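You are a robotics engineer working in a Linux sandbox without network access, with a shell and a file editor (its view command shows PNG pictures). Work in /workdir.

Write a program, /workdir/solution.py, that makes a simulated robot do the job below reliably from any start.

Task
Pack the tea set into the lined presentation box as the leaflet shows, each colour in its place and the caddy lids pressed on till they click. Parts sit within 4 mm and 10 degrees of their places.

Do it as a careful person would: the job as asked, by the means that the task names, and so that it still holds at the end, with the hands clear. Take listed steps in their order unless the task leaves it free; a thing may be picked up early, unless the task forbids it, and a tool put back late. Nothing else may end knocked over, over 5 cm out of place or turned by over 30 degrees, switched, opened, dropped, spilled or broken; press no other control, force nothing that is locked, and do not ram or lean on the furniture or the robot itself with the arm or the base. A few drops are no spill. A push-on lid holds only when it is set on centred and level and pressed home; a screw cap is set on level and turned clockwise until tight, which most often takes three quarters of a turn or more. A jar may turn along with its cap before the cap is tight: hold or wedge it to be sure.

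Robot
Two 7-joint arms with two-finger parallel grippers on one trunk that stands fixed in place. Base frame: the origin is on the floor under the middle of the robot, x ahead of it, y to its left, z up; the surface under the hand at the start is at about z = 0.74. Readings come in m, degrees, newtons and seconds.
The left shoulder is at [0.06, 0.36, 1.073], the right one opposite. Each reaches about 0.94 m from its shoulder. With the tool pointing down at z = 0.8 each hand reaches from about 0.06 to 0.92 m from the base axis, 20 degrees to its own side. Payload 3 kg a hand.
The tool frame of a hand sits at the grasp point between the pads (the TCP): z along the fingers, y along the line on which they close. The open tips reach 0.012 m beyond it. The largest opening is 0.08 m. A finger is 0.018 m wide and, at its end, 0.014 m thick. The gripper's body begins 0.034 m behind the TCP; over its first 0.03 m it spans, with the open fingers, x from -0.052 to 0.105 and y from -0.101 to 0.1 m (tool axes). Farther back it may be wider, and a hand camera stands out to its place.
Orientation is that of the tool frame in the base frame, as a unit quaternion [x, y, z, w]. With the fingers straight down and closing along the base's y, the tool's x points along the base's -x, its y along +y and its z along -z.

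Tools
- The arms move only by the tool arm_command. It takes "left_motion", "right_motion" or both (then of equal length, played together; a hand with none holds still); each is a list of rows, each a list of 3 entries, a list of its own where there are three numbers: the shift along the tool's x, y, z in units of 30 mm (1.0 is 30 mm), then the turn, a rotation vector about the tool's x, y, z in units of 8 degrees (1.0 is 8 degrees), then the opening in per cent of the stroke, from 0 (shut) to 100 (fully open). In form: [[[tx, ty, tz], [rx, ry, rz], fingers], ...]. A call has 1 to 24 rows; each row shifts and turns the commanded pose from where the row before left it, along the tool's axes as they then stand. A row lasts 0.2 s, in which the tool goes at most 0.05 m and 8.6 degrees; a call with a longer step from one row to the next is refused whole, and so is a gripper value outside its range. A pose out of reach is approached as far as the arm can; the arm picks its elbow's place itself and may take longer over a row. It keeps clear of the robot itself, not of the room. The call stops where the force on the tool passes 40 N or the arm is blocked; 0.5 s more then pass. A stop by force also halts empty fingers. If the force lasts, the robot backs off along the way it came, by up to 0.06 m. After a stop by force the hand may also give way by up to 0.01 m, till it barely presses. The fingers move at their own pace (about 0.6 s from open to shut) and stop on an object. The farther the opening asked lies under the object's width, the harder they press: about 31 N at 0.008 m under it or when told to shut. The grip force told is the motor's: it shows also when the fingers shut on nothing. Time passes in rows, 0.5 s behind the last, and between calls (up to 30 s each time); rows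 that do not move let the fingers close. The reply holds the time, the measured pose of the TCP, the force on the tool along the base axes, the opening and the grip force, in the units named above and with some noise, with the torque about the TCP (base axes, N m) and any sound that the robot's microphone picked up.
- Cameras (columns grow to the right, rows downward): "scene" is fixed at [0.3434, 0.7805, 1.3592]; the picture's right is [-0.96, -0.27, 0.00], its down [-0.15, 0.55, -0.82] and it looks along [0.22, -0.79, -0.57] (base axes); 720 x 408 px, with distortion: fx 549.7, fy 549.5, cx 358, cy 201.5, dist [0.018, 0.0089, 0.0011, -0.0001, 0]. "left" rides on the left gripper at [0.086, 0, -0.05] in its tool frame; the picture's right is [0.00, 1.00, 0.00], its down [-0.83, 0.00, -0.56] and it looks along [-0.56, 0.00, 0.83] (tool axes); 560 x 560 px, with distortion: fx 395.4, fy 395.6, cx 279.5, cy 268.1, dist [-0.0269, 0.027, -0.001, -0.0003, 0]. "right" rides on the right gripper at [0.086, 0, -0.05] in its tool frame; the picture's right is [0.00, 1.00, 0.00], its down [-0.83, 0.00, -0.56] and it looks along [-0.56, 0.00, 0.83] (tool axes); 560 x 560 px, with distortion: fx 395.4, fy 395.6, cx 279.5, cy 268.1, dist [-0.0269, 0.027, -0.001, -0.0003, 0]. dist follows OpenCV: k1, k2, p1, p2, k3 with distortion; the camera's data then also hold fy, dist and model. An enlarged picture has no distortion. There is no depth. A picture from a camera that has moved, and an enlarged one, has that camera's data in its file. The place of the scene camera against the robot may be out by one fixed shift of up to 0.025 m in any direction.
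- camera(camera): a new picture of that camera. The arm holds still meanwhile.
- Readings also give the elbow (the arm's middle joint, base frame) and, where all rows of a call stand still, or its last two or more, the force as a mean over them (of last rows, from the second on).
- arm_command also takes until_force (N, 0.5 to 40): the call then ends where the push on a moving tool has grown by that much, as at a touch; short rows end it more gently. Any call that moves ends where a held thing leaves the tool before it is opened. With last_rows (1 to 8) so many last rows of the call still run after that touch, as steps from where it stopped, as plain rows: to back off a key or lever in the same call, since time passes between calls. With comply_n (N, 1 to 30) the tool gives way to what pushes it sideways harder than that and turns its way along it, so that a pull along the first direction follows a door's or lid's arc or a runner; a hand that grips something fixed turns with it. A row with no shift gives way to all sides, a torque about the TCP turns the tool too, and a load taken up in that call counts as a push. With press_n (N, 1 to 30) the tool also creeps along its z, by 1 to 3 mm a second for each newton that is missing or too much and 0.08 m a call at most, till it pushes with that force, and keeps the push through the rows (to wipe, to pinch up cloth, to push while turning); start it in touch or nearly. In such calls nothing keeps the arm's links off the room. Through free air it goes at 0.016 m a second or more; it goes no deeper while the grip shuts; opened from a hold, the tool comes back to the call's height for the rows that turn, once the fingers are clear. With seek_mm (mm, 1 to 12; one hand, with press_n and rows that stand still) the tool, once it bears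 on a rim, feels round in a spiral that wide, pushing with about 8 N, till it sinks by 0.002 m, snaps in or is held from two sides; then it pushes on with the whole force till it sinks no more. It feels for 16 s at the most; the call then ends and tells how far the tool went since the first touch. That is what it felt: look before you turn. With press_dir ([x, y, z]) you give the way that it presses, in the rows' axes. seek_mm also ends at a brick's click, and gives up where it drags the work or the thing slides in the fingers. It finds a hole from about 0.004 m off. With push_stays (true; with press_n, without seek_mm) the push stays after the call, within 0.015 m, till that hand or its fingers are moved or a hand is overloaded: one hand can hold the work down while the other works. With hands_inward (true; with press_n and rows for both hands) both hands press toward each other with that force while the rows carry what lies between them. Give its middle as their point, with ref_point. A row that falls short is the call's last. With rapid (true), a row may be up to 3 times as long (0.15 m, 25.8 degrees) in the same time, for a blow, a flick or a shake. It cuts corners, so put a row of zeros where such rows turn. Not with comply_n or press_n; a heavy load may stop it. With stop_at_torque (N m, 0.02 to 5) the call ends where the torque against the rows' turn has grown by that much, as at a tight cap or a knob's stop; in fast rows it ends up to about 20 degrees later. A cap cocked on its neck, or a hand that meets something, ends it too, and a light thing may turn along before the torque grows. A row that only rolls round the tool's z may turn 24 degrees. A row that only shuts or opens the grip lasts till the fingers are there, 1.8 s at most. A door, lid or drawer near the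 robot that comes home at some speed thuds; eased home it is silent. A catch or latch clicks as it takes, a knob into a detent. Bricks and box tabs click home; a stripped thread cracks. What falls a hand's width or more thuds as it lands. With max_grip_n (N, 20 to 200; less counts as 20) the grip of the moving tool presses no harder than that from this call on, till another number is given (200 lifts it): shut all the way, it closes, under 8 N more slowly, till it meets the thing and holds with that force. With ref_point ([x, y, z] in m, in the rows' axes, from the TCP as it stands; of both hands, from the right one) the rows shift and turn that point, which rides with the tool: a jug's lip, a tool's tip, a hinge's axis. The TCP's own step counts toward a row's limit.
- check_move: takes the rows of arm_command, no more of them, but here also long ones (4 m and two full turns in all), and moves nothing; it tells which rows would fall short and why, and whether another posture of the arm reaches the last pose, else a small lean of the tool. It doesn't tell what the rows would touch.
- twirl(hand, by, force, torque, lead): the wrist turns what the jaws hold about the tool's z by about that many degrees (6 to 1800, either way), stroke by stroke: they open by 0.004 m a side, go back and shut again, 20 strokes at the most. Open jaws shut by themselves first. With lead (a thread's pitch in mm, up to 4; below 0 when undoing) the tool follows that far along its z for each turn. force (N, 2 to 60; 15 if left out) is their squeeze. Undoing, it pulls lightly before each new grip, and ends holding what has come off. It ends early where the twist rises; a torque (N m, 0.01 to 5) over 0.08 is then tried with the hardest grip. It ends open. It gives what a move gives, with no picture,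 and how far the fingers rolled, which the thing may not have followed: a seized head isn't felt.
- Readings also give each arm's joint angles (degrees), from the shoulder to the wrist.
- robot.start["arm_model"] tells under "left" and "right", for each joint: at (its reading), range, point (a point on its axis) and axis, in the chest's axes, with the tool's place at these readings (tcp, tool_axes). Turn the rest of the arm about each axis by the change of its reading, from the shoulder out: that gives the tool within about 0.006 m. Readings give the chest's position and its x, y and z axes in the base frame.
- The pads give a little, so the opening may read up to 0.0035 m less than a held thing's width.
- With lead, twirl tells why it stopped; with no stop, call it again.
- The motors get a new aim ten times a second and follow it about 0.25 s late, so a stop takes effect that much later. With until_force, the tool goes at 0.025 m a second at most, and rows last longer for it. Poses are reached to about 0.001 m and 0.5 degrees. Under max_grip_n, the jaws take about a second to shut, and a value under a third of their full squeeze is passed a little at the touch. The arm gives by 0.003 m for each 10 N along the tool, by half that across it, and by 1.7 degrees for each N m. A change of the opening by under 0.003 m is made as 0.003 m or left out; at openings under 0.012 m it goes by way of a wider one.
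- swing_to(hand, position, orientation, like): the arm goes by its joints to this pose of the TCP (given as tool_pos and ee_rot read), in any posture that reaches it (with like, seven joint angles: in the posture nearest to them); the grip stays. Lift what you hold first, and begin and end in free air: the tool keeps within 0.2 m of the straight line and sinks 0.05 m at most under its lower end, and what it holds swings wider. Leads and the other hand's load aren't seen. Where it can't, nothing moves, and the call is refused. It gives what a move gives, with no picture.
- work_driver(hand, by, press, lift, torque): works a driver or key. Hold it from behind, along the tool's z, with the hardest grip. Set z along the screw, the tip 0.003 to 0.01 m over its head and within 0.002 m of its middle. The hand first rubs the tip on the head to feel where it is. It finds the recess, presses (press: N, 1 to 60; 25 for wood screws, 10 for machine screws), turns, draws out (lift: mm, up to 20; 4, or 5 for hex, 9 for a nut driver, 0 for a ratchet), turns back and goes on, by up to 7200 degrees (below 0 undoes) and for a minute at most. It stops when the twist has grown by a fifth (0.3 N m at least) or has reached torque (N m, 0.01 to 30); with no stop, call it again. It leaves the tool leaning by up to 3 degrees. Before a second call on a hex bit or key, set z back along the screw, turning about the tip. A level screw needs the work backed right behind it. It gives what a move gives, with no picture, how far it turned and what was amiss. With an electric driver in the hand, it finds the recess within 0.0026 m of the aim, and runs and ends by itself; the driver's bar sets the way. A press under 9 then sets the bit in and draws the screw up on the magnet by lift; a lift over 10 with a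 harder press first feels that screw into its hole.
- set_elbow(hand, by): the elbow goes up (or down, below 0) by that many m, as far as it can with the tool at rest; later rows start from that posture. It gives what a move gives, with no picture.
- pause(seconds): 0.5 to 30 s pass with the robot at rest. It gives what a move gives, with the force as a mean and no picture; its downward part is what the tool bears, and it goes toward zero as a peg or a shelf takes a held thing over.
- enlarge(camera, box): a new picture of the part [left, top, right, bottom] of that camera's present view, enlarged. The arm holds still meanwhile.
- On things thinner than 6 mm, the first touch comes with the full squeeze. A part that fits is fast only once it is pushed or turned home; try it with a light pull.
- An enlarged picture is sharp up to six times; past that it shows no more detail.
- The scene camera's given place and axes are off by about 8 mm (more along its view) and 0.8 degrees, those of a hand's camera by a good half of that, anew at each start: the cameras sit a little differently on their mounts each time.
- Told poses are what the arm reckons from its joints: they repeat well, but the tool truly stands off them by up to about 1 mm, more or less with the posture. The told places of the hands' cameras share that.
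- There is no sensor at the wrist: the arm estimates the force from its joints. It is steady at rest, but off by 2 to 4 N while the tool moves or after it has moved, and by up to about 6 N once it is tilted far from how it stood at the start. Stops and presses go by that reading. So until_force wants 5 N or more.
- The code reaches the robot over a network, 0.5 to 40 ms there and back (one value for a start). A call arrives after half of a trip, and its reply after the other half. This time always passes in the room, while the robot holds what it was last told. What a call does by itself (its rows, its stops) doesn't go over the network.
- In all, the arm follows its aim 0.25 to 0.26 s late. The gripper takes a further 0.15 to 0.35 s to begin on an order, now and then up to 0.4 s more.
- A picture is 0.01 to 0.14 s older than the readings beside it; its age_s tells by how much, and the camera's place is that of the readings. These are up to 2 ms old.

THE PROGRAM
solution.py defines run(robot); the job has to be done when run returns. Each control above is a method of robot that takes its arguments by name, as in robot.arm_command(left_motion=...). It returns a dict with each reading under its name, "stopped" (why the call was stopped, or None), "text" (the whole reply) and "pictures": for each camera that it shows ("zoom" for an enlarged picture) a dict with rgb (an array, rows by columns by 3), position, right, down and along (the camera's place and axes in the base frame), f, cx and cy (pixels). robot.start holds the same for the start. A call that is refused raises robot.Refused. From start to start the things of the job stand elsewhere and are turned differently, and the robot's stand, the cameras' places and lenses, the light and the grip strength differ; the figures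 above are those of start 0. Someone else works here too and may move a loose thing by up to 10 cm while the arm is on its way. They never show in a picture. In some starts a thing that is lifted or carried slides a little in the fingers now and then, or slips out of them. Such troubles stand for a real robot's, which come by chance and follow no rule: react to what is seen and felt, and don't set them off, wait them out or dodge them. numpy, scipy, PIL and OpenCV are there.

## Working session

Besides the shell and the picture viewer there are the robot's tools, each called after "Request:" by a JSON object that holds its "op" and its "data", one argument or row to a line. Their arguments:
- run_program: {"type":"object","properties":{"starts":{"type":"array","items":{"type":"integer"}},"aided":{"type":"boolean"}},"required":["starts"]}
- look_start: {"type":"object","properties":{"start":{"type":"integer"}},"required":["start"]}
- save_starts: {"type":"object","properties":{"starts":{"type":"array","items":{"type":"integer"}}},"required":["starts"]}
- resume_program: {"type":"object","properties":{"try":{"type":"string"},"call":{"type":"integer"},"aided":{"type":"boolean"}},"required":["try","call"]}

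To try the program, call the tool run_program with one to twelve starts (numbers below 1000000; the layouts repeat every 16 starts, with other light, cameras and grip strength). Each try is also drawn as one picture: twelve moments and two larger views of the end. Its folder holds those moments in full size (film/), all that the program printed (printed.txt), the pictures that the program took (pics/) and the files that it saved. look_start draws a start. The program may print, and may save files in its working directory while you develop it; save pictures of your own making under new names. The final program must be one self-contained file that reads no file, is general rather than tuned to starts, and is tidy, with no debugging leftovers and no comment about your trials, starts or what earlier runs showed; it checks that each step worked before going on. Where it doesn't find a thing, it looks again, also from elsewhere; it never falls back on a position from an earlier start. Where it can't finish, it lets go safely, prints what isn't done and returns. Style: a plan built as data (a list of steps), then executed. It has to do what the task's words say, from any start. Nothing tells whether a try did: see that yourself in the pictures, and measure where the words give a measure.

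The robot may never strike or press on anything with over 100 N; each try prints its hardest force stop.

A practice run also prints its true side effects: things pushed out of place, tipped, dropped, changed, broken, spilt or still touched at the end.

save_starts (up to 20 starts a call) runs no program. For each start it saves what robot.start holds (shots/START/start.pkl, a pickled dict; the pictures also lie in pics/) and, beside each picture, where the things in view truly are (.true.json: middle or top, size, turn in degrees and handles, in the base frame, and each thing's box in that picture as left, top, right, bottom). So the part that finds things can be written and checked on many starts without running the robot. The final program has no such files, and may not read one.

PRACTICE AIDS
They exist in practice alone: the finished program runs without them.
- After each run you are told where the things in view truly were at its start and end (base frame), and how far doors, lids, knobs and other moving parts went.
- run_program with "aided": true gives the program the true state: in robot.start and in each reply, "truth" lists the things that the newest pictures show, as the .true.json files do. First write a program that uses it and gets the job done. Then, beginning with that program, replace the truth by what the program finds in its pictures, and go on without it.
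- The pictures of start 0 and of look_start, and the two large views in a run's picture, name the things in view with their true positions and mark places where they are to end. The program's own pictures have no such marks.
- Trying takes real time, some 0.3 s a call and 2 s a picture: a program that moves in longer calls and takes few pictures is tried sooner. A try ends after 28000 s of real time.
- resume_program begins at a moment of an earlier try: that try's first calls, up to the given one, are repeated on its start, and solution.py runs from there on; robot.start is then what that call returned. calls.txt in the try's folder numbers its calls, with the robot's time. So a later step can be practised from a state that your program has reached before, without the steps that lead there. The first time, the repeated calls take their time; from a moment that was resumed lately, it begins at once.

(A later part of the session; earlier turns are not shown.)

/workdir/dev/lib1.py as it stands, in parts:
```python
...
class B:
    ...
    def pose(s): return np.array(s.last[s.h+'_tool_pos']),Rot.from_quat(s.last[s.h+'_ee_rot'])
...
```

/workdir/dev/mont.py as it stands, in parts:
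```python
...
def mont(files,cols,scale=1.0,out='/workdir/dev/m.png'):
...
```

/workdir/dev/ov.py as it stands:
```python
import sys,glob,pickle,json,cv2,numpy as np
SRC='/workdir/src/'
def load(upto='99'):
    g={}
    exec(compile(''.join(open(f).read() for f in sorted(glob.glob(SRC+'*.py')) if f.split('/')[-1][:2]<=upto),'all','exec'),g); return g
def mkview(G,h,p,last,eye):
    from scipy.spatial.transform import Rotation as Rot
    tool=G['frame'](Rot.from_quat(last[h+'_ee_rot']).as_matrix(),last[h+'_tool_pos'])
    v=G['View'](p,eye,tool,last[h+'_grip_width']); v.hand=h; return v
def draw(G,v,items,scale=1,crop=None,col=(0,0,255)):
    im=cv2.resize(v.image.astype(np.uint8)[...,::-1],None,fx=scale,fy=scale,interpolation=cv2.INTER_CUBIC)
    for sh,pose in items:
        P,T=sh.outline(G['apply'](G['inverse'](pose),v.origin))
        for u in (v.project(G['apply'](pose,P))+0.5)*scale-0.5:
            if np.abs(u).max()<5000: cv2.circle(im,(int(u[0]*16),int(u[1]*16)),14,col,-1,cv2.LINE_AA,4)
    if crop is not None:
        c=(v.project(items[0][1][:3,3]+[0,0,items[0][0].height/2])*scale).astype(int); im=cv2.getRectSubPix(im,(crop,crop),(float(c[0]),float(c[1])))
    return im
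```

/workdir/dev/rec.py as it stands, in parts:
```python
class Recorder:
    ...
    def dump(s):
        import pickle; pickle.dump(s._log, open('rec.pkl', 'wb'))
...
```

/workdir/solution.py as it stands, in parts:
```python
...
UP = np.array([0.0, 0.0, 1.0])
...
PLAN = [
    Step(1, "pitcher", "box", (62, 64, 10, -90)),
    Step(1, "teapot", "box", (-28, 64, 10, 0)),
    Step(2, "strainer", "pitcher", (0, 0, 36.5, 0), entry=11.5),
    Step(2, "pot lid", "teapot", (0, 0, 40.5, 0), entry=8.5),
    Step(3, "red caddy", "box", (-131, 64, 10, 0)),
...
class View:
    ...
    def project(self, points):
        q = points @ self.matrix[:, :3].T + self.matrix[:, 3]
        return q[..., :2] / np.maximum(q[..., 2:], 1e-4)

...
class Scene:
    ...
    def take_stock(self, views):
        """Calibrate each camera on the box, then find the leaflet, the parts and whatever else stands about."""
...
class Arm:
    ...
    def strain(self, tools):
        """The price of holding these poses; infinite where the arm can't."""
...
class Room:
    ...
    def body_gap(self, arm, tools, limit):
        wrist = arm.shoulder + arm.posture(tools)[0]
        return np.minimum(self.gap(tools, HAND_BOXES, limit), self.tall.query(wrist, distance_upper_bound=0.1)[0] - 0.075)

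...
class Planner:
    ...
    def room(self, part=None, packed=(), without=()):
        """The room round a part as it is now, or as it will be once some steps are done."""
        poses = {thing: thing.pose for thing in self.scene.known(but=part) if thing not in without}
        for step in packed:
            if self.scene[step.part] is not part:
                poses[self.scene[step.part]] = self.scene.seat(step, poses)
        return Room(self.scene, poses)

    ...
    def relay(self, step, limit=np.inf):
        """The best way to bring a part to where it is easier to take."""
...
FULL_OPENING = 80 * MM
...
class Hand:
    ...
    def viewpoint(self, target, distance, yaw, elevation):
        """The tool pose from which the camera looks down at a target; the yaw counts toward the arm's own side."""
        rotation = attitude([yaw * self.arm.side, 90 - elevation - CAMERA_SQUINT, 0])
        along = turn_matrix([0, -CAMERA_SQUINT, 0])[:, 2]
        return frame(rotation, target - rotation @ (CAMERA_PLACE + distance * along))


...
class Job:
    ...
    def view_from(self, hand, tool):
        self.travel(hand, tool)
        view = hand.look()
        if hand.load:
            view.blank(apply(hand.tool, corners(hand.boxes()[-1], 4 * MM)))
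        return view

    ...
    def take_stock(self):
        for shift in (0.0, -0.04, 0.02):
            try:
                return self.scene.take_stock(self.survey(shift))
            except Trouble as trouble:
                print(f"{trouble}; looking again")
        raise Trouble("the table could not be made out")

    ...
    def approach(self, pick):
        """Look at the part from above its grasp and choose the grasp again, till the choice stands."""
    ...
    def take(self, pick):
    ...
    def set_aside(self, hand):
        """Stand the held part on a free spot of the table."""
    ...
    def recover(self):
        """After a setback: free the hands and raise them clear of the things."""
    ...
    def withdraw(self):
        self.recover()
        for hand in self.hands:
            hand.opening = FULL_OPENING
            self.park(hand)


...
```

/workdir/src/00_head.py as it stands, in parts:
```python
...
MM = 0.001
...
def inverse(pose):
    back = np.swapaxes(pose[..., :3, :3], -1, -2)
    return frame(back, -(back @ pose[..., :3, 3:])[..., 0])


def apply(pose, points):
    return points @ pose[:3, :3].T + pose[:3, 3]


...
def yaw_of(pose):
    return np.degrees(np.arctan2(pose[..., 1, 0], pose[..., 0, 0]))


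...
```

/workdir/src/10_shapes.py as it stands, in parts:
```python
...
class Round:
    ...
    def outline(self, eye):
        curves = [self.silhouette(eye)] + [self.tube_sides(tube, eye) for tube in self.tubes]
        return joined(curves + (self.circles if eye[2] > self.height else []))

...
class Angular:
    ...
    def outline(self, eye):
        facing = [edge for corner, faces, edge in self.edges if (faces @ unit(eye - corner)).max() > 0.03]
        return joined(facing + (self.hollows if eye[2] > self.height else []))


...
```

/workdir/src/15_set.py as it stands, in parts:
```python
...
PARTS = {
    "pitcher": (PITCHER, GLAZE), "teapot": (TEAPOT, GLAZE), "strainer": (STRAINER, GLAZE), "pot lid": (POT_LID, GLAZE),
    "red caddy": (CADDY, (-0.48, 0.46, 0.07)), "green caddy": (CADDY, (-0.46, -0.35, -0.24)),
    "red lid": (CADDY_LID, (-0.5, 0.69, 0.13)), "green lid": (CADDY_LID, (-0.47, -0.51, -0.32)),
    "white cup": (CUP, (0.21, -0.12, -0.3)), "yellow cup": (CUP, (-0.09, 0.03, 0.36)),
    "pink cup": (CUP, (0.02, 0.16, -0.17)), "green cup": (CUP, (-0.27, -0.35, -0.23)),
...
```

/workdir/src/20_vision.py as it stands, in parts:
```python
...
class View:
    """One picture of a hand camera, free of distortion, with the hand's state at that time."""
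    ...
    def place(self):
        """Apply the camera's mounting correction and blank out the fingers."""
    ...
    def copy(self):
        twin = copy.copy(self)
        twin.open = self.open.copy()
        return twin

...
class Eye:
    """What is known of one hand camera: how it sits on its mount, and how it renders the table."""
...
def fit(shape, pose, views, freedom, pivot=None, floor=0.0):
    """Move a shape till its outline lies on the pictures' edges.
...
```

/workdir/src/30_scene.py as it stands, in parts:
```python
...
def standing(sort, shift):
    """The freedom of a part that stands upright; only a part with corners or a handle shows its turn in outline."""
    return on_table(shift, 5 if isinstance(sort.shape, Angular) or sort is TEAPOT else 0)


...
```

```bash
cd /workdir; cat dev/mont.py dev/data.py; head -150 runs/011_start9/log.txt | cut -c1-220
```

```text
import sys,cv2,numpy as np
def mont(files,cols,scale=1.0,out='/workdir/dev/m.png'):
    ims=[cv2.imread(f) if isinstance(f,str) else f for f in files]
    ims=[cv2.resize(i,None,fx=scale,fy=scale,interpolation=cv2.INTER_AREA if scale<1 else cv2.INTER_CUBIC) for i in ims]
    h=max(i.shape[0] for i in ims); w=max(i.shape[1] for i in ims)
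    rows=(len(ims)+cols-1)//cols
    M=np.zeros((rows*h,cols*w,3),np.uint8)
    for k,i in enumerate(ims):
        M[k//cols*h:k//cols*h+i.shape[0],k%cols*w:k%cols*w+i.shape[1]]=i
    cv2.imwrite(out,M)
if __name__=='__main__':
    mont(sys.argv[4:],int(sys.argv[2]),float(sys.argv[3]),sys.argv[1])
import glob,json,cv2,pickle,numpy as np
def rundir(s): return f'/workdir/runs/00{6 if s<8 else 7}_start{s}'
def pics(d):
    """[(hand, picture dict with rgb, last readings)] of a recorded run"""
    log=pickle.load(open(d+'/rec.pkl','rb')); out=[]; last=log[0][2]
    files=sorted(f for f in glob.glob(d+'/pics/*.png') if not f.split('/')[-1].startswith('000'))
    k=0
    for name,kw,r in log[1:]:
        if 'left_tool_pos' in r: last=r
        if r.get('pictures'):
            for c,p in r['pictures'].items():
                p=dict(p); p['rgb']=cv2.imread(files[k])[...,::-1].copy(); k+=1
                out.append((kw.get('camera',c),p,last))
    return out
def truth(d):
    log=pickle.load(open(d+'/rec.pkl','rb')); T={}
    for n,kw,r in log:
        for t in r.get('truth') or []: T[(t['name'],tuple(t['centre']))]=t
    return list(T.values())
   1    2.3     r move n9  z 340.2 err [-0.6, 0.5, 0.2] 0.0deg w 80.0 F [-0.2, -0.4, 0.7] q [-5.0, -40.0, -13.0, 153.0, -9.0, 66.0, -11.0]
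   2    4.0     l move n6  z 333.3 err [-0.0, 0.1, 0.5] 0.4deg w 80.0 F [1.5, -0.4, 1.8] q 
   4    6.0     l move n7  z 337.5 err [-0.6, 0.4, -0.8] 0.5deg w 80.0 F [0.7, 0.1, -1.9] q 
   6    7.8     l move n6  z 341.9 err [0.1, 0.4, -0.3] 0.2deg w 80.0 F [0.0, 1.0, 1.3] q 
   8   10.1     l move n9  z 310.7 err [-0.0, -0.2, -0.2] 0.2deg w 80.0 F [-0.5, 0.0, 0.7] q [24.0, 9.0, 18.0, 108.0, -12.0, 80.0, -24.0]
  10   14.4     l move n19  z 311.2 err [0.1, 0.7, -0.4] 0.2deg w 80.0 F [1.9, -2.7, 0.7] q [7.0, 33.0, 24.0, 87.0, -40.0, 37.0, -134.0]
  12   16.8     l move n9  z 310.9 err [-0.3, -0.2, -0.7] 0.1deg w 80.0 F [0.0, -3.0, 0.5] q [-15.0, 22.0, 21.0, 104.0, -32.0, 27.0, -143.0]
  15   23.2     l move n27  z 340.7 err [0.9, 0.6, 0.7] 0.1deg w 80.0 F [-0.8, -0.2, -0.8] q [-24.0, -38.0, 4.0, 153.0, 3.0, 66.0, -22.0]
  16   25.3     r move n8  z 332.2 err [0.2, 0.5, -0.6] 0.1deg w 80.0 F [0.0, -0.5, 0.0] q 
  18   27.3     r move n7  z 338.0 err [-0.0, 0.1, -0.3] 0.3deg w 80.0 F [-0.5, 0.2, 0.1] q 
  20   29.0     r move n6  z 341.9 err [0.0, 0.0, -0.3] 0.3deg w 80.0 F [-1.0, -0.3, 0.6] q 
  22   31.4     r move n9  z 311.0 err [-0.0, -0.5, 0.1] 0.1deg w 80.0 F [0.0, 0.2, 0.4] q [21.0, 9.0, 20.0, 108.0, -12.0, 80.0, -24.0]
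  24   35.7     r move n19  z 311.4 err [0.0, 0.2, -0.2] 0.3deg w 80.0 F [-1.0, -1.0, 0.1] q [6.0, 33.0, 26.0, 87.0, -42.0, 37.0, -133.0]
  26   38.1     r move n9  z 311.5 err [-1.5, -0.2, -0.1] 0.3deg w 80.0 F [-1.1, 0.2, -0.7] q [-17.0, 22.0, 23.0, 104.0, -33.0, 27.0, -142.0]
  27   38.1 STOCK 13s table 0.74 lost [] box [0.6301, 0.099, 0.74]
  27   38.1 == CHOOSE teapot left direct price 2.5 [0.831, 0.404, 0.768] [96.0, -0.0, 0.0] open 78.8  0.3s
  29   59.1     r move n27  z 341.7 err [-0.2, 1.3, 1.7] 0.3deg w 80.0 F [-0.5, 0.0, -0.3] q [-26.0, -39.0, 7.0, 153.0, 5.0, 66.0, -23.0]
  30   62.9     l move n16  z 99.1 err [0.2, -1.3, 0.6] 0.4deg w 80.0 F [1.7, -0.1, -0.3] q [-8.0, 58.0, 7.0, 62.0, -6.0, 60.0, 95.0]
  31   62.9       fit TEAPOT pic [31] score 0.58 seen 1.00 d[1.2, 1.3, 0.0] r[0.0, 0.0, -1.2]
  31   62.9   final teapot left direct price 1.5 [0.83, 0.405, 0.768] [95.0, -0.0, 0.0] open 78.8  0.1s
  32   65.5     l feel n10  z 54.9 err [0.8, 0.8, 0.4] 0.4deg w 80.0 F [-1.0, 0.0, -0.7] q 
  33   68.0     l feel n10  z 28.8 err [-0.5, 0.0, 0.3] 0.3deg w 80.0 F [0.6, -0.7, 1.0] q 
  34   69.8     l move n1  z 28.7 err [-0.1, 0.0, -0.1] 0.0deg w 61.4 F [1.0, -0.9, 1.0] q 
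  35   71.3     l move n5  z 59.2 err [0.1, -0.2, 0.5] 0.0deg w 61.4 F [0.3, -1.6, -1.6] q 
  35   71.3   seat price 2.3 open 65.2 drop 0.0
  37   78.4     l move n30  z 79.2 err [-0.1, 0.2, -1.3] 0.2deg w 61.4 F [0.5, -1.4, -0.4] q [-9.0, 48.0, 34.0, 96.0, -34.0, 47.0, -10.0]
  38   78.4       fit TEAPOT pic [38] score 0.60 seen 0.43 held d[-2.2, -0.4, 0.6] r[-0.0, 2.5, 0.8]
  38   78.4       fit TEAPOT pic [38] score 0.63 seen 0.41 held d[-2.2, -0.2, 0.7] r[0.0, 4.2, -0.4]
  38   78.4       fit TEAPOT pic [38] score 0.61 seen 0.41 held d[-2.3, -0.2, 0.9] r[-0.0, 3.6, 0.4]
  38   78.4       fit BOX pic [38] score 0.96 seen 0.09 d[-0.5, 1.2, 0.6] r[0.0, 0.0, -0.1]
  38   78.4   seat price 1.0 open 68.8 drop 0.0
  39   80.3     l feel n6  z 60.6 err [0.0, 0.4, 1.0] 0.7deg w 61.4 F [0.0, -0.3, -0.9] q 
  40   83.4     l feel n13  z 39.2 err [0.3, 0.4, 2.1] 0.4deg w 61.4 F [1.1, 0.7, 4.6] q 
  41   84.9     l move n1  z 39.3 err [0.0, 0.0, 0.1] 0.1deg w 68.5 F [-0.1, -0.1, 0.9] q 
  42   87.0     l move n8  z 106.4 err [-1.1, -0.6, -2.9] 0.3deg w 68.5 F [-0.2, -0.1, 0.0] q 
  43   88.1     l move n3  z 109.3 err [0.6, 0.1, 0.0] 0.3deg w 68.5 F [-1.2, 1.2, 0.7] q 
  44   88.1       fit TEAPOT pic [44] score 0.68 seen 1.00 d[-0.9, -0.1, 1.7] r[0.0, 0.0, -0.9]
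  45   89.3     l move n3  z 120.2 err [0.0, 0.3, 0.2] 0.0deg w 68.5 F [-0.7, -0.1, 1.0] q 
  45   89.3 == CHOOSE pitcher left direct price 7.1 [0.796, 0.249, 0.791] [-35.0, -0.0, 0.0] open 67.5  0.3s
  46   91.3     l move n6  z 122.0 err [-0.8, 0.2, 1.0] 0.3deg w 68.5 F [1.4, 0.0, -0.2] q 
  47   91.3       fit PITCHER pic [47] score 0.69 seen 1.00 d[-1.0, -2.2, 0.0] r[0.0, 0.0, 0.0]
  47   91.3   final pitcher left direct price 6.5 [0.797, 0.251, 0.791] [-34.0, -0.0, 0.0] open 67.5  0.2s
  48   94.0     l feel n10  z 76.7 err [0.5, -0.2, -0.3] 0.5deg w 68.5 F [0.0, 0.8, -0.6] q 
  49   96.5     l feel n10  z 51.2 err [0.3, -0.2, 0.2] 0.3deg w 68.5 F [-1.0, 1.1, 0.3] q 
  50   98.1     l move n1  z 51.4 err [0.0, 0.0, 0.2] 0.1deg w 48.2 F [-0.8, 0.8, 0.0] q 
  51   99.6     l move n5  z 81.2 err [-0.7, 0.2, -0.2] 0.0deg w 48.2 F [0.4, 0.8, -0.6] q 
  51   99.6   seat price 0.7 open 61.5 drop 0.0
  52  103.3     l move n15  z 104.4 err [0.5, 0.5, 0.8] 0.3deg w 48.2 F [1.6, 0.1, -0.2] q [5.0, 49.0, 28.0, 85.0, -26.0, 53.0, 31.0]
  53  103.3       fit PITCHER pic [53] score 0.71 seen 0.72 held d[2.7, 0.5, -1.6] r[-0.0, 0.2, -0.0]
  53  103.3       fit PITCHER pic [53] score 0.71 seen 0.72 held d[2.7, 0.5, -1.6] r[-0.0, 0.2, -0.0]
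  53  103.3       fit PITCHER pic [53] score 0.71 seen 0.72 held d[2.7, 0.5, -1.6] r[-0.0, 0.2, 0.0]
  53  103.3       fit BOX pic [53] score 0.99 seen 0.19 d[-0.1, -0.6, 1.4] r[0.0, 0.0, 0.4]
  53  103.3   seat price 0.0 open 61.5 drop 0.0
  54  105.2     l feel n6  z 80.7 err [-0.0, -0.5, -0.1] 0.4deg w 48.2 F [1.4, 1.2, 1.6] q 
  55  108.1     l feel n12  z 61.2 err [0.5, 0.5, 2.9] 0.4deg w 48.2 F [0.1, 2.1, 5.5] q 
  56  109.6     l move n1  z 61.3 err [0.0, 0.1, 0.1] 0.0deg w 61.1 F [0.9, 1.4, 2.2] q 
  57  111.7     l move n8  z 128.6 err [0.0, -0.1, -2.7] 0.0deg w 61.1 F [-0.5, -1.1, -2.1] q 
  58  111.7       fit PITCHER pic [58] score 0.87 seen 1.00 d[-0.7, 0.2, 1.6] r[0.0, 0.0, 0.0]
  58  111.7 == CHOOSE strainer right direct price 5.2 [0.858, -0.187, 0.766] [40.0, 14.0, 0.0] open 74.0  0.2s
  59  116.4     l move n15  z 341.5 err [0.5, -1.4, 1.5] 0.3deg w 61.1 F [-1.0, -0.8, 0.1] q [-30.0, -39.0, 10.0, 153.0, 7.0, 66.0, -25.0]
  60  120.8     r move n19  z 93.2 err [-0.6, -0.9, -3.1] 0.4deg w 73.9 F [-0.5, -0.6, 0.1] q [0.0, 63.0, 18.0, 60.0, -12.0, 46.0, -26.0]
  61  121.9     r move n3  z 96.7 err [0.2, 0.2, 0.4] 0.4deg w 73.9 F [-0.3, -1.0, -0.1] q 
  62  121.9       fit STRAINER pic [62] score 0.81 seen 1.00 d[-0.4, 0.5, 0.0] r[0.0, 0.0, 0.0]
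  62  121.9   final strainer right direct price 4.1 [0.858, -0.187, 0.766] [40.0, 14.0, 0.0] open 74.0  0.3s
  63  124.6     r feel n10  z 52.1 err [-0.5, 0.0, -0.2] 0.5deg w 73.9 F [-0.3, -1.2, 0.4] q 
  64  127.1     r feel n10  z 26.0 err [-0.2, 0.2, -0.3] 0.4deg w 73.9 F [-0.4, -0.3, 0.5] q 
  65  129.1     r move n1  z 25.8 err [0.0, -0.3, -0.2] 0.0deg w 56.6 F [-0.4, -0.1, 0.5] q 
  66  130.6     r move n5  z 56.3 err [0.3, -0.1, 0.5] 0.0deg w 56.6 F [-1.3, 0.7, -0.7] q 
  66  130.6   seat price 0.7 open 70.0 drop 0.0
  67  133.9     r move n14  z 115.2 err [1.7, 0.7, -0.1] 0.3deg w 56.6 F [-1.4, 0.2, -0.9] q [17.0, 47.0, 18.0, 88.0, -17.0, 34.0, 1.0]
  68  133.9       fit STRAINER pic [68] score 0.66 seen 0.74 held d[-0.1, -0.1, -0.3] r[0.0, 0.9, 0.0]
  68  133.9       fit STRAINER pic [68] score 0.63 seen 0.74 held d[-0.5, -0.9, -0.7] r[0.0, 1.4, 0.0]
  68  133.9       fit STRAINER pic [68] score 0.62 seen 0.73 held d[-0.1, -0.8, -1.0] r[-0.0, 1.6, 0.0]
  68  133.9       fit PITCHER pic [68] score 0.79 seen 0.66 d[1.1, 1.7, -1.2] r[0.0, 0.0, 0.0]
  68  133.9   seat price 0.0 open 70.0 drop 0.0
  69  135.8     r feel n6  z 92.1 err [-0.5, -0.3, 0.3] 0.3deg w 56.6 F [-1.8, 0.1, 0.3] q 
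  70  138.5     r feel n11  z 72.0 err [0.3, 0.0, 0.2] 0.4deg w 56.6 F [-1.4, 1.2, 2.4] q 
  71  139.6     r move n1  z 70.8 err [-0.3, -0.3, -1.2] 0.0deg w 69.8 F [-1.5, 0.8, 1.2] q 
  72  141.7     r move n8  z 141.0 err [0.1, -0.2, 0.2] 0.1deg w 69.8 F [-1.0, 0.0, -0.9] q 
  73  141.7       fit STRAINER pic [73] score 0.89 seen 1.00 d[0.7, -0.1, -2.2] r[0.0, 0.0, 0.0]
  73  141.7 == CHOOSE pot lid left direct price 0.8 [0.462, 0.175, 0.768] [-5.0, -0.0, 0.0] open 25.6  0.0s
  74  145.5     r move n16  z 342.1 err [-0.5, 1.4, 2.1] 0.3deg w 69.8 F [0.6, 0.8, -0.7] q [-17.0, -39.0, -1.0, 153.0, -1.0, 66.0, -18.0]
  75  148.2     l move n11  z 97.5 err [-0.0, 0.4, 0.0] 0.2deg w 25.1 F [-0.5, 0.5, 0.6] q [-16.0, 13.0, 37.0, 148.0, -20.0, 23.0, 34.0]
  76  148.2       fit POT_LID pic [76] score 0.71 seen 1.00 d[-1.0, 0.5, 0.0] r[0.0, 0.0, 0.0]
  76  148.2   final pot lid left direct price 0.1 [0.463, 0.176, 0.768] [-8.0, -0.0, 0.0] open 25.6  0.1s
  77  151.0     l feel n11  z 54.0 err [-0.6, -0.1, 0.5] 0.2deg w 25.1 F [-0.1, -1.2, 1.4] q 
  78  153.5     l feel n10  z 28.0 err [0.2, -0.2, 0.5] 0.2deg w 25.1 F [0.6, -1.1, 1.0] q 
  79  154.6     l move n1  z 28.2 err [0.0, -0.1, 0.2] 0.0deg w 11.0 F [0.3, -1.0, 1.5] q 
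  80  156.1     l move n5  z 57.4 err [-0.1, 0.1, -0.8] 0.2deg w 11.0 F [0.0, -1.0, -0.8] q 
  80  156.1   seat price 0.7 open 21.6 drop 0.0
  81  158.6     l move n10  z 118.7 err [0.1, 0.2, 1.1] 0.3deg w 11.0 F [-0.3, 0.7, -0.6] q [-4.0, 41.0, 27.0, 97.0, -24.0, 48.0, 44.0]
  82  158.6       fit POT_LID pic [82] score 0.81 seen 0.66 held d[1.7, -0.2, 0.0] r[0.0, -1.1, 0.0]
  82  158.6       fit POT_LID pic [82] score 0.81 seen 0.65 held d[2.4, -0.2, -0.2] r[0.0, -2.7, -0.0]
  82  158.6       fit POT_LID pic [82] score 0.81 seen 0.65 held d[2.4, -0.2, -0.2] r[-0.0, -2.7, 0.0]
  82  158.6       fit TEAPOT pic [82] score 0.67 seen 0.86 d[1.1, -0.4, -0.2] r[0.0, 0.0, -0.6]
  82  158.6   seat price 0.0 open 21.6 drop 0.0
  83  160.4     l feel n6  z 94.7 err [-0.1, -0.6, -0.7] 0.3deg w 11.0 F [-0.8, 2.3, 1.6] q 
  84  162.7     l feel n9  z 79.4 err [0.3, -0.2, 1.0] 0.4deg w 11.0 F [0.7, 0.3, 1.8] q 
  85  163.6     l move n1  z 79.5 err [0.1, 0.0, 0.1] 0.0deg w 21.1 F [0.7, 0.3, 1.8] q 
  86  165.8     l move n8  z 149.4 err [-0.9, 0.2, -0.1] 0.0deg w 21.1 F [0.6, 0.4, -1.1] q 
  87  165.8       fit POT_LID pic [87] score 0.91 seen 1.00 d[0.9, -0.2, 0.1] r[0.0, 0.0, 0.0]
  87  165.8 == CHOOSE red caddy left direct price 1.1 [0.476, 0.018, 0.782] [10.0, -0.0, 0.0] open 64.0  0.0s
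  88  169.0     l move n8  z 112.4 err [0.7, -1.1, 0.4] 0.2deg w 63.8 F [-0.7, 1.1, -0.5] q 
  89  169.0       fit CADDY pic [89] score 0.85 seen 1.00 d[0.8, 0.6, 0.0] r[0.0, 0.0, 0.0]
  89  169.0   final red caddy left direct price 0.4 [0.477, 0.019, 0.782] [10.0, -0.0, 0.0] open 64.0  0.1s
  90  171.6     l feel n10  z 67.8 err [-0.5, -0.1, -0.2] 0.2deg w 63.8 F [-1.6, 2.1, 1.3] q 
  91  174.1     l feel n10  z 41.4 err [0.6, 0.4, -0.6] 0.3deg w 63.8 F [1.1, 0.5, 0.3] q 
  92  175.7     l move n1  z 41.4 err [0.0, 0.0, 0.0] 0.2deg w 45.1 F [1.1, 0.3, 0.3] q 
  93  177.2     l move n5  z 71.1 err [0.1, 0.2, -0.3] 0.0deg w 45.1 F [2.3, 1.0, 0.1] q 
  93  177.2   seat price 1.3 open 52.0 drop 0.0
  94  180.5     l move n14  z 96.0 err [0.1, -0.7, 0.6] 0.0deg w 45.1 F [2.3, 0.2, 0.3] q [-5.0, 37.0, 18.0, 104.0, -16.0, 41.0, 82.0]
  95  180.5       fit CADDY pic [95] score 0.91 seen 0.47 held d[1.5, -0.5, -0.9] r[-0.0, -0.4, 0.0]
  95  180.5       fit BOX pic [95] score 0.98 seen 0.12 d[-0.0, 0.4, 0.3] r[0.0, 0.0, -0.3]
  95  180.5   seat price 0.4 open 52.0 drop 0.0
  96  182.3     l feel n6  z 72.5 err [-0.1, 0.1, 1.1] 0.3deg w 45.1 F [-0.2, 0.5, -1.4] q 
  97  185.4     l feel n13 STOP z 51.9 err [-0.1, -0.5, 3.0] 0.3deg w 45.1 F [0.8, -0.4, 0.9] q 
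  98  186.8     l move n1  z 51.9 err [0.0, 0.0, 0.0] 0.0deg w 52.2 F [0.7, -0.2, 0.7] q 
  99  188.9     l move n8  z 121.8 err [-0.6, 0.5, -0.1] 0.2deg w 52.2 F [0.6, 0.5, -1.3] q 
 100  188.9       fit CADDY pic [100] score 0.97 seen 1.00 d[-1.4, -0.4, 0.8] r[0.0, 0.0, 0.0]
 100  188.9 == CHOOSE green caddy right direct price 1.2 [0.511, -0.155, 0.782] [0.0, -0.0, 0.0] open 64.0  0.0s
 101  192.1     l move n13  z 339.5 err [0.4, 0.8, -0.5] 0.3deg w 52.2 F [-0.2, -0.5, 1.1] q [-24.0, -39.0, 4.0, 153.0, 3.0, 65.0, -22.0]
 102  195.0     r move n12  z 111.9 err [-0.1, 0.3, -0.1] 0.3deg w 63.7 F [-0.3, -0.3, 0.2] q [1.0, 15.0, 22.0, 138.0, -13.0, 28.0, 34.0]
 103  195.0       fit CADDY pic [103] score 0.90 seen 1.00 d[-0.5, 0.6, 0.0] r[0.0, 0.0, 0.0]
 103  195.0   final green caddy right direct price 0.4 [0.51, -0.154, 0.782] [0.0, -0.0, 0.0] open 64.0  0.1s
 104  197.6     r feel n10  z 67.7 err [0.6, -0.3, -0.3] 0.3deg w 63.7 F [-0.2, 0.9, 1.4] q 
 105  200.1     r feel n10  z 42.8 err [-0.6, 0.2, 0.8] 0.2deg w 63.7 F [-0.7, 0.7, 1.1] q 
 106  201.7     r move n1  z 42.7 err [-0.1, 0.0, -0.1] 0.0deg w 45.1 F [-0.7, 0.5, 0.8] q 
 107  203.2     r move n5  z 72.8 err [-0.1, -0.4, 0.1] 0.0deg w 45.1 F [-1.1, 0.7, -1.0] q 
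 107  203.2   seat price 1.2 open 52.0 drop 0.0
 108  207.1     r move n17  z 93.0 err [-0.1, 0.7, -1.3] 0.2deg w 45.1 F [-0.6, 0.8, -0.7] q [19.0, 47.0, 11.0, 85.0, -10.0, 50.0, 93.0]
 109  207.1       fit CADDY pic [109] score 0.93 seen 0.44 held d[-0.1, -0.3, -0.0] r[-0.0, -0.6, -0.0]
 109  207.1       fit BOX pic [109] score 1.00 seen 0.13 d[-0.5, -1.7, 0.5] r[0.0, 0.0, 0.0]
 109  207.1   seat price 0.5 open 52.0 drop 0.0
 110  208.7     r feel n5  z 72.7 err [0.2, 0.1, 0.2] 0.4deg w 45.1 F [-1.4, 0.2, -0.6] q 
 111  211.6     r feel n12  z 52.6 err [0.4, 0.5, 2.6] 0.1deg w 45.1 F [-1.5, -1.4, 4.8] q 
 112  213.4     r move n1  z 52.7 err [0.0, -0.1, 0.1] 0.0deg w 52.2 F [-0.2, 0.1, -0.2] q 
 113  215.5     r move n8  z 120.0 err [-0.8, -0.6, -2.7] 0.5deg w 52.2 F [-1.5, 0.0, -0.8] q 
 114  215.5       fit CADDY pic [114] score 0.96 seen 1.00 d[-1.0, 0.3, 0.8] r[0.0, 0.0, 0.0]
 114  215.5 == CHOOSE red lid left direct price 1.4 [0.401, -0.173, 0.759] [-0.0, -0.0, 0.0] open 64.4  0.0s
 115  219.8     r move n15  z 340.2 err [0.0, 0.2, 0.2] 0.1deg w 52.2 F [-1.6, -0.2, -0.5] q [-9.0, -39.0, -9.0, 153.0, -6.0, 66.0, -14.0]
 116  223.9     l move n18  z 90.9 err [-0.5, -0.8, 1.9] 0.3deg w 64.2 F [1.4, -1.6, -0.3] q [22.0, 42.0, 38.0, 107.0, -35.0, 44.0, 79.0]
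 117  223.9       fit CADDY_LID pic [117] score 0.91 seen 1.00 d[1.0, 0.4, 0.0] r[0.0, 0.0, 0.0]
 117  223.9   final red lid left direct price 0.4 [0.402, -0.172, 0.759] [-0.0, -0.0, 0.0] open 64.4  0.1s
 118  226.5     l feel n10  z 44.9 err [0.9, -0.2, -0.1] 0.3deg w 64.2 F [-0.8, 0.2, 0.8] q 
 119  229.0     l feel n10  z 19.2 err [-0.6, 0.0, 0.2] 0.4deg w 64.2 F [0.5, -0.2, 0.9] q 
 120  230.6     l move n1  z 19.3 err [0.2, 0.2, 0.1] 0.7deg w 44.3 F [0.0, -1.3, 0.5] q 
 121  232.1     l move n5  z 49.3 err [0.0, 0.1, 0.0] 0.0deg w 44.3 F [0.5, -1.1, -1.7] q 
 121  232.1   seat price 0.9 open 58.4 drop 0.0
 122  236.4     l move n19  z 108.2 err [1.1, -1.3, -0.1] 0.3deg w 44.3 F [-0.3, -0.2, -0.8] q [-18.0, 39.0, 33.0, 104.0, -29.0, 45.0, 29.0]
 123  236.4       fit CADDY_LID pic [123] score 0.88 seen 0.63 held d[-1.8, -0.2, -0.0] r[-0.0, 1.6, -0.0]
```

```bash
cd /workdir/dev; export OMP_NUM_THREADS=1 OPENBLAS_NUM_THREADS=1; cat > q.py <<'E'
from ov import *
G=load('15'); globals().update(G)
for s in range(16):
    poses,cl,tk=pickle.load(open('scene%d.pkl'%s,'rb'))
    print(s,' '.join('%s(%.2f,%.2f,%d)'%(n[:4],*poses[n][:2,3],yaw_of(poses[n])) for n in ['box','pitcher','teapot','strainer','pot lid','rack','scoop','leaflet']))
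E
python3 q.py
```

```text
0 box(0.68,0.05,-88) pitc(0.84,0.13,-174) teap(0.86,0.34,-165) stra(0.85,0.01,0) pot (0.85,0.23,105) rack(0.76,-0.21,99) scoo(0.83,-0.11,-91) leaf(0.89,0.05,0)
1 box(0.69,0.05,-90) pitc(0.85,0.15,171) teap(0.90,0.34,137) stra(0.91,-0.25,0) pot (0.57,0.30,-90) rack(0.76,-0.26,78) scoo(0.84,-0.14,-86) leaf(0.89,0.05,0)
2 box(0.68,0.05,-89) pitc(0.84,0.13,180) teap(0.91,0.37,-5) stra(0.84,-0.00,0) pot (0.63,0.28,-21) rack(0.75,-0.24,95) scoo(0.84,-0.11,77) leaf(0.89,0.05,0)
3 box(0.67,-0.05,-86) pitc(0.85,-0.19,92) teap(0.94,0.23,-106) stra(0.85,-0.09,0) pot (0.79,0.28,108) rack(0.78,-0.32,98) scoo(0.95,-0.35,78) leaf(0.89,-0.05,0)
4 box(0.68,0.05,-90) pitc(0.84,0.10,9) teap(0.84,0.30,-74) stra(0.84,-0.01,0) pot (0.94,0.35,-96) rack(0.78,-0.21,92) scoo(0.85,-0.14,-93) leaf(0.90,0.05,0)
5 box(0.63,0.00,-89) pitc(0.80,0.03,177) teap(0.73,0.30,-62) stra(0.79,-0.14,0) pot (0.79,0.09,-93) rack(0.70,-0.27,85) scoo(0.56,-0.24,-66) leaf(0.84,-0.01,0)
6 box(0.52,-0.06,169) pitc(0.77,0.13,-9) teap(0.85,0.24,55) stra(0.85,-0.09,0) pot (0.82,0.04,75) rack(0.80,-0.30,68) scoo(0.74,-0.40,-19) leaf(0.89,-0.05,0)
7 box(0.63,-0.10,-89) pitc(0.80,-0.03,-72) teap(0.84,0.19,51) stra(0.47,-0.25,0) pot (0.78,0.06,-156) rack(0.67,-0.35,98) scoo(0.80,-0.25,-89) leaf(0.85,-0.12,0)
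8 box(0.63,0.00,-89) pitc(0.79,0.04,159) teap(0.85,0.27,-107) stra(0.80,-0.04,0) pot (0.69,0.23,111) rack(0.63,-0.29,87) scoo(0.81,-0.17,-86) leaf(0.85,-0.01,0)
9 box(0.63,0.10,-89) pitc(0.80,0.25,165) teap(0.83,0.40,56) stra(0.86,-0.19,0) pot (0.46,0.17,-102) rack(0.72,-0.18,81) scoo(0.81,-0.06,-98) leaf(0.85,0.11,0)
10 box(0.63,0.00,-89) pitc(0.80,0.06,177) teap(0.88,0.29,-81) stra(0.79,-0.10,0) pot (0.79,0.15,-117) rack(0.60,-0.25,90) scoo(0.74,-0.33,110) leaf(0.84,0.00,0)
11 box(0.68,-0.05,-90) pitc(0.84,0.00,105) teap(0.85,0.24,72) stra(0.84,-0.12,0) pot (0.83,0.10,99) rack(0.76,-0.29,91) scoo(0.83,-0.23,-84) leaf(0.89,-0.05,0)
12 box(0.63,0.00,-89) pitc(0.78,-0.15,102) teap(0.79,0.20,-93) stra(0.80,-0.00,0) pot (0.81,0.12,-174) rack(0.65,-0.30,75) scoo(0.78,-0.29,-161) leaf(0.85,-0.00,0)
13 box(0.63,0.00,-90) pitc(0.78,0.20,-3) teap(0.80,0.31,-21) stra(0.80,-0.06,0) pot (0.80,0.05,108) rack(0.62,-0.24,95) scoo(0.79,-0.17,-107) leaf(0.84,0.00,0)
14 box(0.63,-0.04,-88) pitc(0.80,0.01,177) teap(0.76,0.23,-28) stra(0.79,-0.11,0) pot (0.64,0.25,-21) rack(0.73,-0.34,88) scoo(0.78,-0.21,-80) leaf(0.84,-0.05,0)
15 box(0.63,-0.05,-89) pitc(0.79,0.05,0) teap(0.79,0.20,-99) stra(0.86,-0.32,0) pot (0.88,0.23,45) rack(0.71,-0.31,81) scoo(0.63,-0.44,5) leaf(0.84,-0.05,0)
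```

```bash
cd /workdir; cat > dev/model_run.py <<'E'


import pickle
def run(robot):
    job = Job(robot); job.take_stock(); S = job.scene; out = []
    for name in ("pitcher", "teapot", "strainer", "pot lid", "coaster 1", "scoop", "red lid", "white cup"):
        step = next(s for s in PLAN if s.part == name); part = S[name]
        try:
            if name not in ("red lid", "white cup"):
                pick = job.approach(job.planner.relay(step)); job.take(pick); job.set_aside(pick.hand)
            hand = min(job.hands, key=lambda hand: np.linalg.norm(hand.arm.shoulder - part.place)); hand.opening = FULL_OPENING
            n = 0
            for yaw, el, d in ((40, 35, .3), (0, 30, .32), (0, 55, .25), (0, 86, .22), (-45, 35, .3), (-85, 40, .3), (-85, 62, .25), (-130, 60, .25), (-160, 75, .22)):
                c = part.place + UP * part.shape.height / 2
                tool = hand.viewpoint(c, d, yaw, el)
                if not hand.arm.strain(tool[None])[0] < 4 or job.planner.room().body_gap(hand.arm, tool[None], .03)[0] < .02: continue
                try: v = job.view_from(hand, tool)
                except Trouble as t: print(t); continue
                u = v.project(c); e = max(47, 1.25 * max(part.shape.span, part.shape.height / 1.5) * 395 / d)
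                p = robot.enlarge(camera=hand.name, box=[int(u[0] - e), int(u[1] - e), int(u[0] + e), int(u[1] + e)])["pictures"]["zoom"]
                out.append(dict(name=name, pose=part.pose, p=p, tool=hand.tool, width=hand.width, mount=hand.eye.mount, wood=hand.eye.wood, plain=(v.image.astype(np.uint8), v.lens, v.told), hand=hand.name)); n += 1
            print(name, n, part.place)
        except Trouble as t: print(name, t); job.recover()
        pickle.dump(out, open("views.pkl", "wb"))
    job.withdraw()
E
cat src/*.py dev/model_run.py > solution.py
```

```text
(no output)
```

Request:
{"op": "run_program", "data": {
  "starts": [5],
  "aided": true
}}

```text
start 5: the program ran to its end; ended at 383 s after 264 calls; force stops 0; side effects: none; picture: runs/012_start5/film.png
truly, at the start (base frame, m): lined presentation box middle [0.63, 0.0, 0.759], turned -90.0 degrees; tasting cup middle [0.631, 0.303, 0.754], turned -153.0 degrees; tasting cup middle [0.704, 0.211, 0.754], turned 93.0 degrees; tasting cup middle [0.536, 0.266, 0.754], turned -164.0 degrees; tasting cup middle [0.864, 0.298, 0.754], turned 134.0 degrees; tasting cup middle [0.402, 0.26, 0.754], turned -12.0 degrees; little teapot middle [0.73, 0.307, 0.765], turned -61.0 degrees; little teapot lid middle [0.785, 0.093, 0.754], turned -92.0 degrees; sharing pitcher middle [0.799, 0.034, 0.764], turned 179.0 degrees; tea strainer middle [0.794, -0.141, 0.75], turned 77.0 degrees; sample caddy middle [0.406, -0.151, 0.765], turned 160.0 degrees; sample caddy middle [0.437, -0.074, 0.765], turned -118.0 degrees; cup coaster middle [0.708, -0.235, 0.772], turned -95.0 degrees; cup coaster middle [0.706, -0.26, 0.772], turned -95.0 degrees; cup coaster middle [0.704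, -0.284, 0.772], turned -95.0 degrees; cup coaster middle [0.702, -0.309, 0.772], turned -95.0 degrees
truly, at the end (base frame, m): lined presentation box middle [0.63, 0.0, 0.759], turned -90.0 degrees; tasting cup middle [0.413, 0.175, 0.754], turned 46.0 degrees; tasting cup middle [0.631, 0.303, 0.754], turned -153.0 degrees; tasting cup middle [0.704, 0.211, 0.754], turned 93.0 degrees; tasting cup middle [0.536, 0.266, 0.754], turned -164.0 degrees; tasting cup middle [0.864, 0.298, 0.754], turned 134.0 degrees; tasting cup middle [0.402, 0.26, 0.754], turned -12.0 degrees; little teapot middle [0.767, 0.293, 0.765], turned -99.0 degrees; little teapot lid middle [0.613, 0.228, 0.754], turned -96.0 degrees; sharing pitcher middle [0.421, 0.046, 0.764], turned 48.0 degrees; tea strainer middle [0.36, -0.03, 0.75], turned 76.0 degrees; sample caddy middle [0.406, -0.151, 0.765], turned 160.0 degrees; sample caddy middle [0.437, -0.074, 0.765], turned -118.0 degrees; cup coaster middle [0.708, -0.235, 0.772], turned -95.0 degrees; cup coaster middle [0.706, -0.26, 0.772], turned -95.0 degrees; cup coaster middle [0.704, -0.284, 0.772], turned -95.0 degrees
pitcher 6 [0.42  0.045 0.74 ]
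teapot 8 [0.765 0.285 0.74 ]
strainer 6 [ 0.36 -0.03  0.74]
pot lid 8 [0.615 0.225 0.74 ]
coaster 1 6 [0.465 0.12  0.74 ]
scoop 6 [ 0.54  -0.255  0.74 ]
red lid 6 [ 0.42996085 -0.27997277  0.74      ]
white cup 5 [0.41287921 0.17445575 0.74      ]
```

```bash
cd /workdir/dev; export OMP_NUM_THREADS=1 OPENBLAS_NUM_THREADS=1; cat > zv.py <<'E'
"""zoomed model views: zv.py name [overlay 0/1] [indices]"""
from ov import *; from mont import mont
G=load('30'); globals().update(G)
D=pickle.load(open('/workdir/runs/012_start5/views.pkl','rb'))
def zviews(name):
    out=[]
    for d in D:
        if d['name']==name:
            e=Eye(); e.mount,e.wood,e.slack=d['mount'],d['wood'],1.5e-3
            v=View(d['p'],e,d['tool'],d['width']); v.raw=d['p']['rgb']; v.start=d['pose']
            im,lens,told=d['plain']; p=copy.copy(v); p.image,p.lens,p.told,p.size=im.astype(np.float32),lens,told,im.shape[1::-1]; p.place(); v.plain=p
            out.append(v)
    return out
def show(V,shape,pose,size=640,cols=3,over=True,out='a.png'):
    ims=[]
    for v in V:
        k=size/v.size[0]; im=cv2.resize(v.raw[...,::-1],None,fx=k,fy=k,interpolation=cv2.INTER_AREA)
        if over:
            P,T=shape.outline(apply(inverse(pose),v.origin))
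            for u in (v.project(apply(pose,P))+.5)*k-.5:
                if np.abs(u).max()<3000: cv2.circle(im,(int(u[0]*16),int(u[1]*16)),18,(0,0,255),-1,cv2.LINE_AA,4)
        ims.append(im)
    mont(ims,cols,1,out)
if __name__=='__main__':
    name=sys.argv[1]; V=zviews(name); k=PARTS[name][0]; print(V[0].size,[round(v.lens[0,0]) for v in V])
    m=fit(k.shape,V[0].start,[v.plain for v in V],standing(k,4*MM)); print(m.score,m.pose[:3,3],yaw_of(m.pose))
    show([V[int(i)] for i in sys.argv[3:]] or V,k.shape,m.pose,over=int(sys.argv[2]))
E
python3 zv.py pitcher 1
```

```text
(560, 560) [1740, 1534, 2106, 1754, 1741, 1535]
0.7201868466152108 [0.42053342 0.04455542 0.74      ] 40.0
```

View /workdir/dev/a.png

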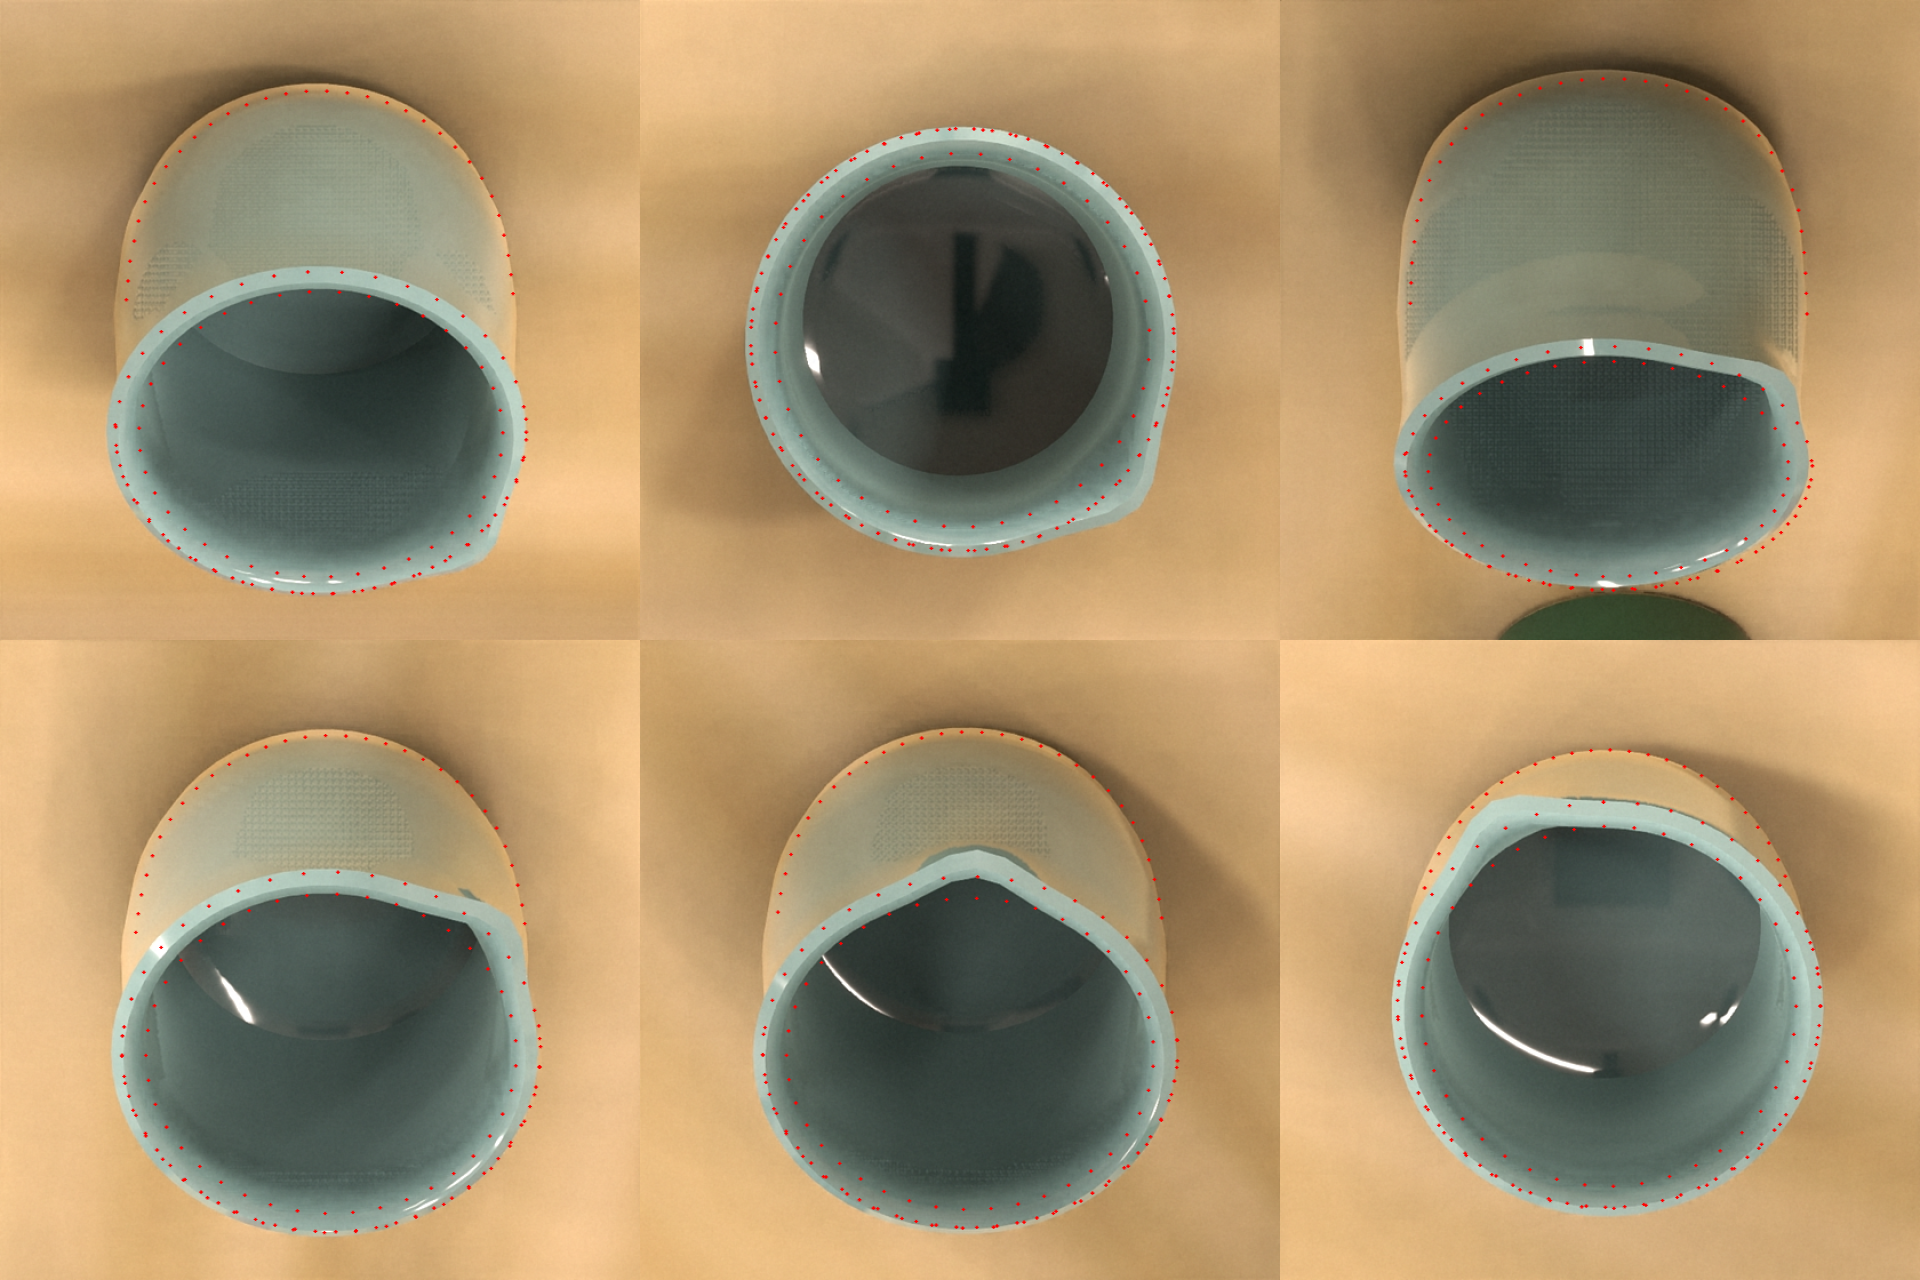

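```bash
cd /workdir/dev; export OMP_NUM_THREADS=1 OPENBLAS_NUM_THREADS=1; sed -i 's/size=640,cols=3/size=500,cols=4/' zv.py; python3 zv.py teapot 1
```

```text
(560, 560) [1284, 1373, 1070, 1284, 1284, 1070, 1071, 942]
0.6897520800597821 [0.76547092 0.2848937  0.74      ] -99.54833049637531
```

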